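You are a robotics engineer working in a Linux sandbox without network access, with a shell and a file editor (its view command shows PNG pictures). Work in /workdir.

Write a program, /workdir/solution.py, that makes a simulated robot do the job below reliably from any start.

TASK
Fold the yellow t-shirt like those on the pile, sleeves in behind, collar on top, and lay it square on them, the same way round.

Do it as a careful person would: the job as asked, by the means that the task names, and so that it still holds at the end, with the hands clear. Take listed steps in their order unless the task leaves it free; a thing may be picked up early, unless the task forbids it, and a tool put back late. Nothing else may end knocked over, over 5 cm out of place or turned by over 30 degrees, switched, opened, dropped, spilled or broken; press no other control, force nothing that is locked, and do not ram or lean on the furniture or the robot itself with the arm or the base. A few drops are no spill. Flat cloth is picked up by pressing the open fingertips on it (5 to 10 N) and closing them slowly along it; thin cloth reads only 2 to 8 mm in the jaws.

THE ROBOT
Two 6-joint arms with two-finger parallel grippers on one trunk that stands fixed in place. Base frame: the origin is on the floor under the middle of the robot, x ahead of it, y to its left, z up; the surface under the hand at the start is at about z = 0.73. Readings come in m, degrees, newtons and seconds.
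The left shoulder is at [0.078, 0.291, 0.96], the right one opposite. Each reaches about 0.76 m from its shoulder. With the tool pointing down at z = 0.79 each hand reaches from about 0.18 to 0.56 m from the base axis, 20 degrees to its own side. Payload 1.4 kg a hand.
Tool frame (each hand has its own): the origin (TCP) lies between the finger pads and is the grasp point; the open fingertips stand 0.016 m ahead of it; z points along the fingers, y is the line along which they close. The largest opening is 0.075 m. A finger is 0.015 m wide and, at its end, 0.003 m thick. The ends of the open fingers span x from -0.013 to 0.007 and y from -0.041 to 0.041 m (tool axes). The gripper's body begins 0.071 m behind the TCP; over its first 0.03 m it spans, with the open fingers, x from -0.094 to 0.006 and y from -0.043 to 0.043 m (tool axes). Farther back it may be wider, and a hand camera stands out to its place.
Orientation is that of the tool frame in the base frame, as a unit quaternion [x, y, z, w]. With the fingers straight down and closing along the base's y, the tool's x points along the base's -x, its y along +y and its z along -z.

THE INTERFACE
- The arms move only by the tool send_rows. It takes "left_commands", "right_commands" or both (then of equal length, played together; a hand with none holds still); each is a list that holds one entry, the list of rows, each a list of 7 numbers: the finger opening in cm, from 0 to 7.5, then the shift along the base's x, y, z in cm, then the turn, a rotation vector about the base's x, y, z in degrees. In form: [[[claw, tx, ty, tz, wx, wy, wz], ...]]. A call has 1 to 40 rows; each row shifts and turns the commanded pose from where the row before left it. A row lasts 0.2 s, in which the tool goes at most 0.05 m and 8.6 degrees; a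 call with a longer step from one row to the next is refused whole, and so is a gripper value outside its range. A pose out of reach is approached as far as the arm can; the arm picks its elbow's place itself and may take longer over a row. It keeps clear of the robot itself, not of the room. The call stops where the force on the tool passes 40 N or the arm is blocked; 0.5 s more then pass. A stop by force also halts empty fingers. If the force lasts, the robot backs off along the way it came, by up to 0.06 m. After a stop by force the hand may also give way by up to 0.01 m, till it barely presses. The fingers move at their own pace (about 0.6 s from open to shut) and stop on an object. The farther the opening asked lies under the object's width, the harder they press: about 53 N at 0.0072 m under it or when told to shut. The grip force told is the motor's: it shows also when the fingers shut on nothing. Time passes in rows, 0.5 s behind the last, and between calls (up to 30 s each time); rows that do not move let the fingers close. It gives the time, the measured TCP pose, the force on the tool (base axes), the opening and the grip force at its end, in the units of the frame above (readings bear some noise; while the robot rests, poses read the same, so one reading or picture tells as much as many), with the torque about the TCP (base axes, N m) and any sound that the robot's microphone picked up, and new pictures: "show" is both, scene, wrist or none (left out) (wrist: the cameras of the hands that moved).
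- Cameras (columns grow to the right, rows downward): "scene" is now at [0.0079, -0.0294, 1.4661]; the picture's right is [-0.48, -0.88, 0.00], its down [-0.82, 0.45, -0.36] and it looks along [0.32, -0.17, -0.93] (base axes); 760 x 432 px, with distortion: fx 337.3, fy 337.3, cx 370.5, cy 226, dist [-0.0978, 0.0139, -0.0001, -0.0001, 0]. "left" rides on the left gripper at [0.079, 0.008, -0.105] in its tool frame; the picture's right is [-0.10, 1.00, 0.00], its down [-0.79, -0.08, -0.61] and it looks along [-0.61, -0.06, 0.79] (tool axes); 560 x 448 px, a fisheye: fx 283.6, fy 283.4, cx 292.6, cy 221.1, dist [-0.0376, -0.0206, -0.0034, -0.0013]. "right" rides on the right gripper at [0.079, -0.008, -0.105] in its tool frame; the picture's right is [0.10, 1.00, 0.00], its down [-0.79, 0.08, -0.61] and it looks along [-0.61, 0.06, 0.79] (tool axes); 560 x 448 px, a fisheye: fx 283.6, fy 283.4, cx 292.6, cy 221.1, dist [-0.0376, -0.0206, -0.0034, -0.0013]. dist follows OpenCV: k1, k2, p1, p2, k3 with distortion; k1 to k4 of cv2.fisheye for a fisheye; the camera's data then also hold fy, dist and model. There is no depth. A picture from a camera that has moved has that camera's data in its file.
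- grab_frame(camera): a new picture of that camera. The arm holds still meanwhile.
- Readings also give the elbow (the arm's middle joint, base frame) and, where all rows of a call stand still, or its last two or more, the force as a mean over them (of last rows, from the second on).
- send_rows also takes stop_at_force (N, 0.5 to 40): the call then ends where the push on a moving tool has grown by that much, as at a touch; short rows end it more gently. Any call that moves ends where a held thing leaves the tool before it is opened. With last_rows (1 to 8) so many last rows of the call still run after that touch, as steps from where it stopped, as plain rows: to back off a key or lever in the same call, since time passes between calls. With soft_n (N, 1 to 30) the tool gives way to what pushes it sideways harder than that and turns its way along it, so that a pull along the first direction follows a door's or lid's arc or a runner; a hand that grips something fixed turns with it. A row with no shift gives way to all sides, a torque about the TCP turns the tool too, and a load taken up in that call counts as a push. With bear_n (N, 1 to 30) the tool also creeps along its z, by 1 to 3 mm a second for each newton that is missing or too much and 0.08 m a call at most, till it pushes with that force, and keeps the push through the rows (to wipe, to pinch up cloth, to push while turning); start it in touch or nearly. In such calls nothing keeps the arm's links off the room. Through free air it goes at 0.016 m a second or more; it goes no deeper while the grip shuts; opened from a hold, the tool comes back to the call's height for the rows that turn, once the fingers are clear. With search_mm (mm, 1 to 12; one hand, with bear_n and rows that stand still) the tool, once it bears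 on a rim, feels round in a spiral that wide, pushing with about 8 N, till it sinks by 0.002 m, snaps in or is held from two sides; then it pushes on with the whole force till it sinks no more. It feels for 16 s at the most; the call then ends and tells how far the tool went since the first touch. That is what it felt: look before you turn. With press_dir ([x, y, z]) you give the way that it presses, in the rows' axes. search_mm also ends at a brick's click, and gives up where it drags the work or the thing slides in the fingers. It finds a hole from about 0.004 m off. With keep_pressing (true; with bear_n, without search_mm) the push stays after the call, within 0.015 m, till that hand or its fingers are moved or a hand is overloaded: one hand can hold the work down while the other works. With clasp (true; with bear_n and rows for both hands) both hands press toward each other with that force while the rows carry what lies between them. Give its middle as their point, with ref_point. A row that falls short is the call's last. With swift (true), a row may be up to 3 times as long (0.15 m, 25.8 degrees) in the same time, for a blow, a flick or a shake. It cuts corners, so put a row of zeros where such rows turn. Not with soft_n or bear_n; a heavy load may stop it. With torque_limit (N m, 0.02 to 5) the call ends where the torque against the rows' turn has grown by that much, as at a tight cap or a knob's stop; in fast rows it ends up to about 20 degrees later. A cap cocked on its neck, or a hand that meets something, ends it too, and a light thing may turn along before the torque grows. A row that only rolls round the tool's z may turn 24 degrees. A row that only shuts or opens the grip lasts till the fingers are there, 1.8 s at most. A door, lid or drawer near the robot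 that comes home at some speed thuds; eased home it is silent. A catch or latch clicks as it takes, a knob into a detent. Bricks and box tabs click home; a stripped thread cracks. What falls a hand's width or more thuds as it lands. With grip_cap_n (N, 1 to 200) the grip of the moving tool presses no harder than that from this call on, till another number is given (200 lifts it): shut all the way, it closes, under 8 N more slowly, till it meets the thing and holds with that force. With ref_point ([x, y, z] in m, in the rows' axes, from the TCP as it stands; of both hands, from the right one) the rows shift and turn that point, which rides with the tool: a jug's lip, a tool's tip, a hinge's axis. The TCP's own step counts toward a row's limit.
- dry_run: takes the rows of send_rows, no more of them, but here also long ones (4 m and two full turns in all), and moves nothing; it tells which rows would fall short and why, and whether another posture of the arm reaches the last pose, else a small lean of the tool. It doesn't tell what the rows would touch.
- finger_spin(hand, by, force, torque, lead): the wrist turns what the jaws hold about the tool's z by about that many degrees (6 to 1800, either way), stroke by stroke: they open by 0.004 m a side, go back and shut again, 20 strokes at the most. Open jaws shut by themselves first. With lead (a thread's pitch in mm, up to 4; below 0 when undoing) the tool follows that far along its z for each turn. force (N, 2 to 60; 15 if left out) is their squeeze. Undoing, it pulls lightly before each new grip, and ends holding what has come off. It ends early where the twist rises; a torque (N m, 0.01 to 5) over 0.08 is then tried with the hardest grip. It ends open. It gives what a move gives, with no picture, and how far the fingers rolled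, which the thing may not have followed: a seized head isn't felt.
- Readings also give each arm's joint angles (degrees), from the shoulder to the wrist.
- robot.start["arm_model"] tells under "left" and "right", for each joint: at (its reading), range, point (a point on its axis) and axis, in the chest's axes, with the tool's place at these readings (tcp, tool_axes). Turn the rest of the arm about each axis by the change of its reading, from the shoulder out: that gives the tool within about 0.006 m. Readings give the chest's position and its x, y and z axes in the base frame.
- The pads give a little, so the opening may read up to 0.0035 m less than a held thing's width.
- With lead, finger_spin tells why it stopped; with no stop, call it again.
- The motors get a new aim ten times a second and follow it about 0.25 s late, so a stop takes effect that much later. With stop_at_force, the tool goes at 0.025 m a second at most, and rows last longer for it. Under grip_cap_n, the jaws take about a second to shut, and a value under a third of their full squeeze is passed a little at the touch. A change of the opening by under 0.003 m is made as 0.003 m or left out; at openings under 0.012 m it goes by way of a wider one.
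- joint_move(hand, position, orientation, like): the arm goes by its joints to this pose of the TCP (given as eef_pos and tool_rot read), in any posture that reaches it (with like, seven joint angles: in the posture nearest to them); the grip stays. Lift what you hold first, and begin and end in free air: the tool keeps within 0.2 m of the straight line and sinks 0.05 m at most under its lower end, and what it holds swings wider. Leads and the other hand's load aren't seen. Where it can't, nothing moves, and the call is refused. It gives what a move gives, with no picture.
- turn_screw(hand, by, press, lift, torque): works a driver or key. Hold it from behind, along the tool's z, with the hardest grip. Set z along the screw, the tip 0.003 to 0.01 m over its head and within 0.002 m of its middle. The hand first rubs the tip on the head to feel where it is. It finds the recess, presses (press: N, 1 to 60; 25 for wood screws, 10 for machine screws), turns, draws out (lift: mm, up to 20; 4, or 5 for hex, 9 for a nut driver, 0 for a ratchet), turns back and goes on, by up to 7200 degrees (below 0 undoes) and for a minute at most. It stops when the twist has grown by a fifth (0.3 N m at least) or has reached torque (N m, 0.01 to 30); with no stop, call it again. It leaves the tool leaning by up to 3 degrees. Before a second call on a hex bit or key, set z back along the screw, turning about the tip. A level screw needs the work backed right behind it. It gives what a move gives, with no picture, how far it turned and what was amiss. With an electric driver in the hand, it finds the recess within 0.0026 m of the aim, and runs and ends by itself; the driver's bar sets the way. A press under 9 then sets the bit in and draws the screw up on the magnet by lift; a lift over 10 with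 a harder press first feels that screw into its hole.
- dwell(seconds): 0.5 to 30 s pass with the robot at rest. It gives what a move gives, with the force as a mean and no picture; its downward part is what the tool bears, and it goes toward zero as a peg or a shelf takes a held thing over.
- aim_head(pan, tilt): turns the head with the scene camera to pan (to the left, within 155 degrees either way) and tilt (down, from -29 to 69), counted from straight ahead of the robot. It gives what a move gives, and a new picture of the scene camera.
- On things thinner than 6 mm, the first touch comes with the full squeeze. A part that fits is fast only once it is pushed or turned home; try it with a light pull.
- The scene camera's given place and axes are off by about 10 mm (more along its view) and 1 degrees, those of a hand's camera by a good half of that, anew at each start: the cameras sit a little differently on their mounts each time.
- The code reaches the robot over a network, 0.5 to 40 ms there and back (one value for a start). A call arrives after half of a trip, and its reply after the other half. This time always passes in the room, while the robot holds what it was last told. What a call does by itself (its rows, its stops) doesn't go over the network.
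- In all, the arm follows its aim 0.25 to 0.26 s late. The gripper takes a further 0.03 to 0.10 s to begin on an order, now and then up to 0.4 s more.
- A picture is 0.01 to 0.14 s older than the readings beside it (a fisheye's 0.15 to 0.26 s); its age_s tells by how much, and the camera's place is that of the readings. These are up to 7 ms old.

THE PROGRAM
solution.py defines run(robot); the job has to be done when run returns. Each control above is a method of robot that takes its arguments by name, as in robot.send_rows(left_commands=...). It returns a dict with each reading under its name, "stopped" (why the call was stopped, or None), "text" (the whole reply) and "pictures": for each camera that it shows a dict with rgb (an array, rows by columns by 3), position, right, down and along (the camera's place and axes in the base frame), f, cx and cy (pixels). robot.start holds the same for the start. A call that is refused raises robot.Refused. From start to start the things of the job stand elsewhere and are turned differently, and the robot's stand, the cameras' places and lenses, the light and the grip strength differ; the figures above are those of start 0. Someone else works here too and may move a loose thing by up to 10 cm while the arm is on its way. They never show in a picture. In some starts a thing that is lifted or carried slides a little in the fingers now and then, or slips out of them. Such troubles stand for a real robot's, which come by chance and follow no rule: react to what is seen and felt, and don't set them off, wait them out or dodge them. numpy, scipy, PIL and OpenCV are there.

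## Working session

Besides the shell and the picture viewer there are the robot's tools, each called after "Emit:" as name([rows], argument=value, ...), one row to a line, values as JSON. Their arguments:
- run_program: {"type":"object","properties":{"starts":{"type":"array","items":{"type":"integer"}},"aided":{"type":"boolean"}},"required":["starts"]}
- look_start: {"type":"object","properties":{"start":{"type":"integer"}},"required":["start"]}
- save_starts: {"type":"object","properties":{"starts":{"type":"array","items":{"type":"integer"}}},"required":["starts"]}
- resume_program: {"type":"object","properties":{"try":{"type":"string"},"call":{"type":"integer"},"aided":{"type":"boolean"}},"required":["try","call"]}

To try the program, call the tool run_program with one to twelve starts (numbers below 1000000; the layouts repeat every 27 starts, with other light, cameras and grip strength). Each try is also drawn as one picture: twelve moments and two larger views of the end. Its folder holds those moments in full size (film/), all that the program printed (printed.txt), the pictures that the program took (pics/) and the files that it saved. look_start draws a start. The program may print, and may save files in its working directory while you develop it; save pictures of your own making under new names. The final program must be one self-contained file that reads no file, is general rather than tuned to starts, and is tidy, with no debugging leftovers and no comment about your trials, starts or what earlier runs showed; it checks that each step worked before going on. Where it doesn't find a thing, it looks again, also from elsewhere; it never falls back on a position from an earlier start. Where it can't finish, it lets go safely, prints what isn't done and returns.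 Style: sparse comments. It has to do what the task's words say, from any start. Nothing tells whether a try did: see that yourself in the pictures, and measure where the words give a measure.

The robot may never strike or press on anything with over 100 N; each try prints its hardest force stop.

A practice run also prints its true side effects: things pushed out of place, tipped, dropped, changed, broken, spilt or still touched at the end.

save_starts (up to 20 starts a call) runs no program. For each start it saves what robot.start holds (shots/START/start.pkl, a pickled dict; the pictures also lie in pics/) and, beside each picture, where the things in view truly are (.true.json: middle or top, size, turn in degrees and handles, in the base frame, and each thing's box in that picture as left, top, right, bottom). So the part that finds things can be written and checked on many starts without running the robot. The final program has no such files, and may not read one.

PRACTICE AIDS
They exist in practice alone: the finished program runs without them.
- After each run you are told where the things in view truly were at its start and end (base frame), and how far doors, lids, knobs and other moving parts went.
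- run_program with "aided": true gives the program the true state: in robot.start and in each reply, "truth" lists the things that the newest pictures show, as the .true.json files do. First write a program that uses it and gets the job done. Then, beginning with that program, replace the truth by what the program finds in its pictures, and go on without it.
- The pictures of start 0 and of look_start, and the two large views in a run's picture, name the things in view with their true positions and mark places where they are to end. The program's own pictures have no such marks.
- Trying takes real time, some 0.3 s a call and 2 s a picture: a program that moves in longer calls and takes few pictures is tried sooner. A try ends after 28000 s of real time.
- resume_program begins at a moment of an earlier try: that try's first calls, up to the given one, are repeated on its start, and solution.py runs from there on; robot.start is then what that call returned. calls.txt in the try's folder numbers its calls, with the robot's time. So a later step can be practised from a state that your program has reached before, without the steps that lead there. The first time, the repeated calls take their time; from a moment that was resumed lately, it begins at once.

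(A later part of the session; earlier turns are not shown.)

```bash
cd /workdir && cat runs/027_start16/log.txt | cut -c1-230
```

```text
variant {'own': 'far', 'crease': {'far': 0.083, 'near': 0.076}, 'inset': 0.022, 'opening': 6.5, 'grip': 0.112, 'lay': ((-0.04, 0.15), (-0.03, 0.1), (-0.012, 0.05), (0, 0.016))}
look_survey      r6 t3.2 | l 0.360 0.329 1.080 (0 49 0) e[0,-1,0] Fz 2 g 75.0/0 | r 0.360 -0.328 1.080 (0 49 0) e[0,2,0] Fz 0 g 75.0/0
  #truth corners [[0.551,-0.271],[0.582,0.188],[0.271,0.129],[0.251,-0.171]] own [[0.271,0.129],[0.251,-0.171],[0.551,-0.271],[0.582,0.188]] neck [0.646,-0.047] top 0.739 pile [([0.321, 0.321], 8.0), ([0.314, 0.328], 5.0)]
calibrate        r14 t7.0 | l 0.360 0.082 0.794 (-3 0 0) e[1,6,4] Fz -0 g 50.0/0 | r 0.346 -0.115 0.793 (-3 0 0) e[0,-2,3] Fz 0 g 50.0/0
  #lens l[-0.0,-0.003,0.001] r[0.013,0.013,-0.006]
   locate l change [17,21] d [17,21,0] rot [0,0,-1] k 1.00 n 124
   locate r change [14,-9] d [14,-9,1] rot [3,-3,0] k 1.00 n 158
  #side 1 left [0.272,-0.013,0.73] -3.835 [0.249,0.001,0.73] -0.372 n0.028 f0.330 0.018
fold_side        r21 t10.1 | l 0.554 0.043 0.784 (-7 35 -1) e[-5,-1,4] Fz 1 g 41.5/0 | r 0.305 -0.059 0.796 (-4 0 1) e[3,-1,-4] Fz -0 g 41.7/0
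   locate l change [-9,-13] d [9,12,-2] rot [3,0,-1] k 1.00 n 261
fold_side        r26 t12.0 | l 0.599 0.035 0.754 (-8 40 0) e[-3,-2,6] Fz 1 g 41.5/0
pinch            r39 t14.7 | l 0.599 0.032 0.734 (-8 40 0) e[-2,-5,0] Fz 9 g 3.7/15
fold_side        r66 t17.6 | l 0.602 0.035 0.753 (-8 43 -51) e[1,-2,5] Fz 1 g 3.6/14 | r 0.292 0.072 0.764 (-3 5 0) e[1,0,4] Fz 1 g 41.7/0
   locate r change [-10,6] d [4,-4,1] rot [-2,-1,-1] k 1.00 n 137
fold_side        r83 t19.1 | l 0.602 0.035 0.753 (-8 43 -51) e[1,-2,5] Fz -0 g 3.6/14 | r 0.300 0.066 0.751 (-4 1 0) e[-1,0,3] Fz 1 g 41.7/0
pinch            r117 t21.8 | r 0.301 0.066 0.735 (-4 1 0) e[0,0,1] Fz 7 g 4.3/15
lift             r177 t25.4 | l 0.573 -0.083 0.879 (-3 37 -43) e[-2,4,-9] Fz -1 g 3.6/14 | r 0.274 -0.076 0.886 (0 -3 0) e[4,1,-2] Fz -0 g 4.3/15
fold_side        r220 t29.1 | l 0.578 0.068 0.752 (-4 35 -42) e[2,-3,7] Fz 2 g 3.6/14 | r 0.274 0.079 0.748 (0 -3 0) e[3,-2,3] Fz 0 g 4.3/15
let_go           r234 t31.6 | l 0.551 0.196 0.815 (-4 34 -13) e[-4,-4,-11] Fz -1 g 29.9/0 | r 0.275 -0.008 0.837 (0 -4 0) e[1,2,-3] Fz -0 g 30.3/0
look_fold_side   r241 t34.3 | l 0.356 0.318 1.074 (0 49 0) e[2,0,-6] Fz -3 g 29.9/0 | r 0.352 -0.324 1.071 (0 48 0) e[-3,2,-9] Fz -0 g 30.3/0
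  #truth corners [[0.556,-0.226],[0.622,0.08],[0.257,0.089],[0.249,-0.141]] own [[0.249,0.044],[0.249,-0.141],[0.556,-0.226],[0.535,-0.04]] neck [0.632,0.004] top 0.752 pile [([0.321, 0.321], 8.0), ([0.314, 0.328], 5.0)]
  #side -1 right [0.26,0.014,0.73] -0.201 [0.259,0.006,0.73] -0.201 n0.028 f0.330 0.000
fold_side        r248 t37.7 | l 0.294 0.060 0.803 (0 -7 0) e[2,4,3] Fz 0 g 38.9/0 | r 0.555 -0.088 0.786 (0 32 0) e[0,-2,6] Fz 0 g 39.3/0
   locate r change [5,0] d [9,-4,10] rot [0,-3,0] k 0.98 n 279
fold_side        r251 t39.3 | r 0.575 -0.068 0.752 (0 35 0) e[-5,-3,4] Fz 1 g 39.3/0
pinch            r273 t42.0 | r 0.577 -0.065 0.731 (0 35 0) e[-3,0,-3] Fz 7 g 3.2/18
fold_side        r311 t44.6 | l 0.282 -0.072 0.764 (0 0 0) e[1,1,4] Fz 1 g 38.9/0 | r 0.585 -0.063 0.759 (1 37 44) e[5,2,11] Fz 1 g 3.1/18
   locate l change [1,9] d [7,20,0] rot [1,-1,-3] k 1.00 n 92
fold_side        r325 t46.0 | l 0.282 -0.080 0.751 (0 0 0) e[1,2,3] Fz 0 g 38.9/0 | r 0.585 -0.063 0.759 (1 37 44) e[5,2,11] Fz 1 g 3.1/18
pinch            r359 t48.8 | l 0.281 -0.083 0.735 (0 0 0) e[1,0,1] Fz 6 g 3.7/21
lift             r409 t52.2 | l 0.281 0.055 0.875 (0 0 0) e[2,-2,-3] Fz -0 g 3.7/20 | r 0.581 0.072 0.866 (0 38 45) e[-2,-3,-12] Fz -0 g 3.1/17
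fold_side        r451 t55.8 | l 0.280 -0.088 0.748 (0 2 0) e[2,3,3] Fz 0 g 3.7/21 | r 0.582 -0.071 0.748 (0 35 44) e[0,2,3] Fz 2 g 3.1/18
let_go           r464 t58.2 | l 0.276 0.000 0.835 (0 1 0) e[-1,-1,-5] Fz -0 g 29.9/0 | r 0.546 -0.199 0.816 (0 33 13) e[-5,2,-10] Fz -2 g 29.6/0
look_fold_side   r469 t60.8 | l 0.351 0.310 1.073 (0 48 0) e[-2,0,-7] Fz -3 g 29.9/0 | r 0.355 -0.325 1.076 (0 49 0) e[4,0,-4] Fz -3 g 29.6/0
  #truth corners [[0.266,-0.101],[0.633,-0.071],[0.626,0.066],[0.256,0.077]] own [[0.25,0.036],[0.259,-0.047],[0.549,-0.02],[0.53,0.019]] neck [0.629,-0.006] top 0.761 pile [([0.321, 0.321], 8.0), ([0.314, 0.328], 5.0)]
  #strip [0.455,0.001,0.73] 1.071 [[0.086,-0.088],[0.081,-0.081],[0.077,-0.077],[0.073,-0.075],[0.072,-0.072]]
fold_half        r479 t65.0 | l 0.444 0.043 0.767 (-88 29 0) e[-3,8,2] Fz 1 g 65.5/0 | r 0.446 -0.056 0.766 (90 29 0) e[-1,-8,1] Fz 1 g 64.9/0
   locate l change [8,-9] d [15,12,0] rot [4,-1,0] k 0.93 n 211
   locate r change [5,16] d [14,10,1] rot [-2,-1,0] k 0.90 n 240
pinch            r532 t69.6 | l 0.440 0.040 0.736 (-89 30 0) e[0,1,2] Fz 8 g 7.7/16 | r 0.440 -0.060 0.734 (90 30 0) e[-3,0,0] Fz 8 g 7.8/24
  #half 0.110 -0.010 0.120
lift             r578 t73.2 | l 0.547 0.044 0.882 (-95 23 10) e[-4,2,2] Fz -1 g 7.5/15 | r 0.548 -0.058 0.884 (95 37 -6) e[-5,0,4] Fz 0 g 7.8/24
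fold_half        r606 t75.1 | l 0.431 0.045 0.870 (-88 26 0) e[0,5,-7] Fz -0 g 7.5/14 | r 0.437 -0.061 0.874 (90 28 0) e[4,-1,-3] Fz 0 g 7.8/24
  #truth corners [[0.435,-0.092],[0.516,-0.085],[0.512,0.067],[0.403,0.064]] own [[0.411,0.027],[0.474,-0.057],[0.438,0.0],[0.463,0.022]] neck [0.515,-0.008] top 0.899 pile [([0.321, 0.321], 8.0), ([0.314, 0.328], 5.0)]
fold_half        r650 t78.7 | l 0.323 0.039 0.753 (-88 27 0) e[2,2,3] Fz 1 g 7.5/15 | r 0.329 -0.060 0.757 (91 28 0) e[7,2,7] Fz 2 g 7.8/25
let_go           r669 t80.9 | l 0.317 0.152 0.838 (-88 27 0) e[4,-2,-3] Fz -0 g 30.3/0 | r 0.313 -0.180 0.836 (90 27 0) e[-2,-1,-5] Fz -1 g 29.8/0
look_fold_half   r674 t83.8 | l 0.347 0.312 1.080 (0 50 0) e[0,-2,0] Fz -1 g 30.3/0 | r 0.348 -0.334 1.076 (0 49 0) e[1,2,-4] Fz 0 g 29.8/0
  #truth corners [[0.308,-0.088],[0.481,-0.094],[0.476,0.072],[0.308,0.068]] own [[0.399,0.029],[0.469,-0.049],[0.412,0.001],[0.395,0.019]] neck [0.481,-0.012] top 0.773 pile [([0.321, 0.321], 8.0), ([0.314, 0.328], 5.0)]
  #reach l[7.372,12.0,-35.0] r[7.372,12.0,35.0] 0.000
  #pile [0.331,0.331,0.73] 7.372 0.000
stack            r683 t89.1 | l 0.312 0.369 0.835 (7 12 -34) e[1,3,4] Fz 1 g 15.3/0 | r 0.325 0.271 0.834 (7 11 34) e[1,-2,3] Fz -1 g 14.6/0
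   locate l change [-5,-12] d [8,5,0] rot [-1,0,0] k 0.94 n 247
   locate r change [2,-5] d [15,1,2] rot [3,0,0] k 1.00 n 231
stack            r686 t90.9 | l 0.283 0.387 0.916 (7 11 -29) e[0,-3,-5] Fz -0 g 15.3/0 | r 0.294 0.260 0.916 (7 11 35) e[1,3,-5] Fz -2 g 14.6/0
  #packet [0.419,-0.001,0.73] 0.694 [[0.08,-0.08],[0.08,-0.082],[0.085,-0.087],[0.087,-0.085],[0.083,-0.085],[0.051,-0.083]] [-0.107,-0.087] [0.083,0.087]
gather           r694 t94.6 | l 0.406 0.065 0.791 (0 12 -12) e[2,0,7] Fz 1 g 56.3/0 | r 0.407 -0.091 0.791 (0 12 12) e[1,0,8] Fz 2 g 55.8/0
   locate l change [3,1] d [16,18,-1] rot [2,0,-1] k 0.96 n 257
   locate r change [3,-3] d [17,3,1] rot [-2,-1,-1] k 0.95 n 293
gather           r769 t99.6 | l 0.405 0.027 0.747 (0 12 -30) e[4,-3,11] Fz 7 g 8.7/25 | r 0.401 -0.055 0.740 (0 11 29) e[-1,-1,4] Fz 5 g 7.7/53
stack            r821 t102.9 | l 0.369 0.034 0.909 (1 11 -34) e[-2,4,-11] Fz -2 g 8.2/22 | r 0.370 -0.059 0.910 (0 11 33) e[-2,-4,-10] Fz -2 g 7.7/53
  #truth corners [[0.44,-0.097],[0.445,0.058],[0.28,0.064],[0.284,-0.094]] own [[0.377,0.043],[0.428,-0.065],[0.381,0.001],[0.357,0.019]] neck [0.447,-0.016] top 0.935 pile [([0.321, 0.321], 8.0), ([0.314, 0.328], 5.0)]
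stack            r890 t107.3 | l 0.285 0.369 0.918 (7 12 -34) e[0,-1,-2] Fz -2 g 8.2/22 | r 0.291 0.273 0.920 (7 11 36) e[1,-5,0] Fz -2 g 7.7/53
stack            r936 t110.3 | l 0.322 0.379 0.790 (7 11 -34) e[-3,3,3] Fz 2 g 8.2/22 | r 0.326 0.280 0.793 (6 11 34) e[-4,-3,6] Fz 1 g 7.7/54
stack            r979 t113.7 | l 0.315 0.434 0.912 (7 11 -16) e[-2,-1,-5] Fz -2 g 30.3/0 | r 0.338 0.222 0.904 (6 11 34) e[0,-1,-13] Fz -2 g 29.9/0
look_stack       r985 t117.2 | l 0.349 0.325 1.076 (0 48 0) e[-2,1,-4] Fz 1 g 30.3/0 | r 0.343 -0.331 1.077 (0 48 0) e[-1,-1,-3] Fz 2 g 29.9/0
  #truth corners [[-0.097,-0.067],[0.077,-0.076],[0.083,0.082],[-0.089,0.092]] own [[0.011,0.061],[0.055,-0.048],[0.012,0.016],[-0.011,0.039]] neck [0.084,0.005] top 0.808 pile [([0.321, 0.318], 8.0), ([0.315, 0.325], 5.0)]
```

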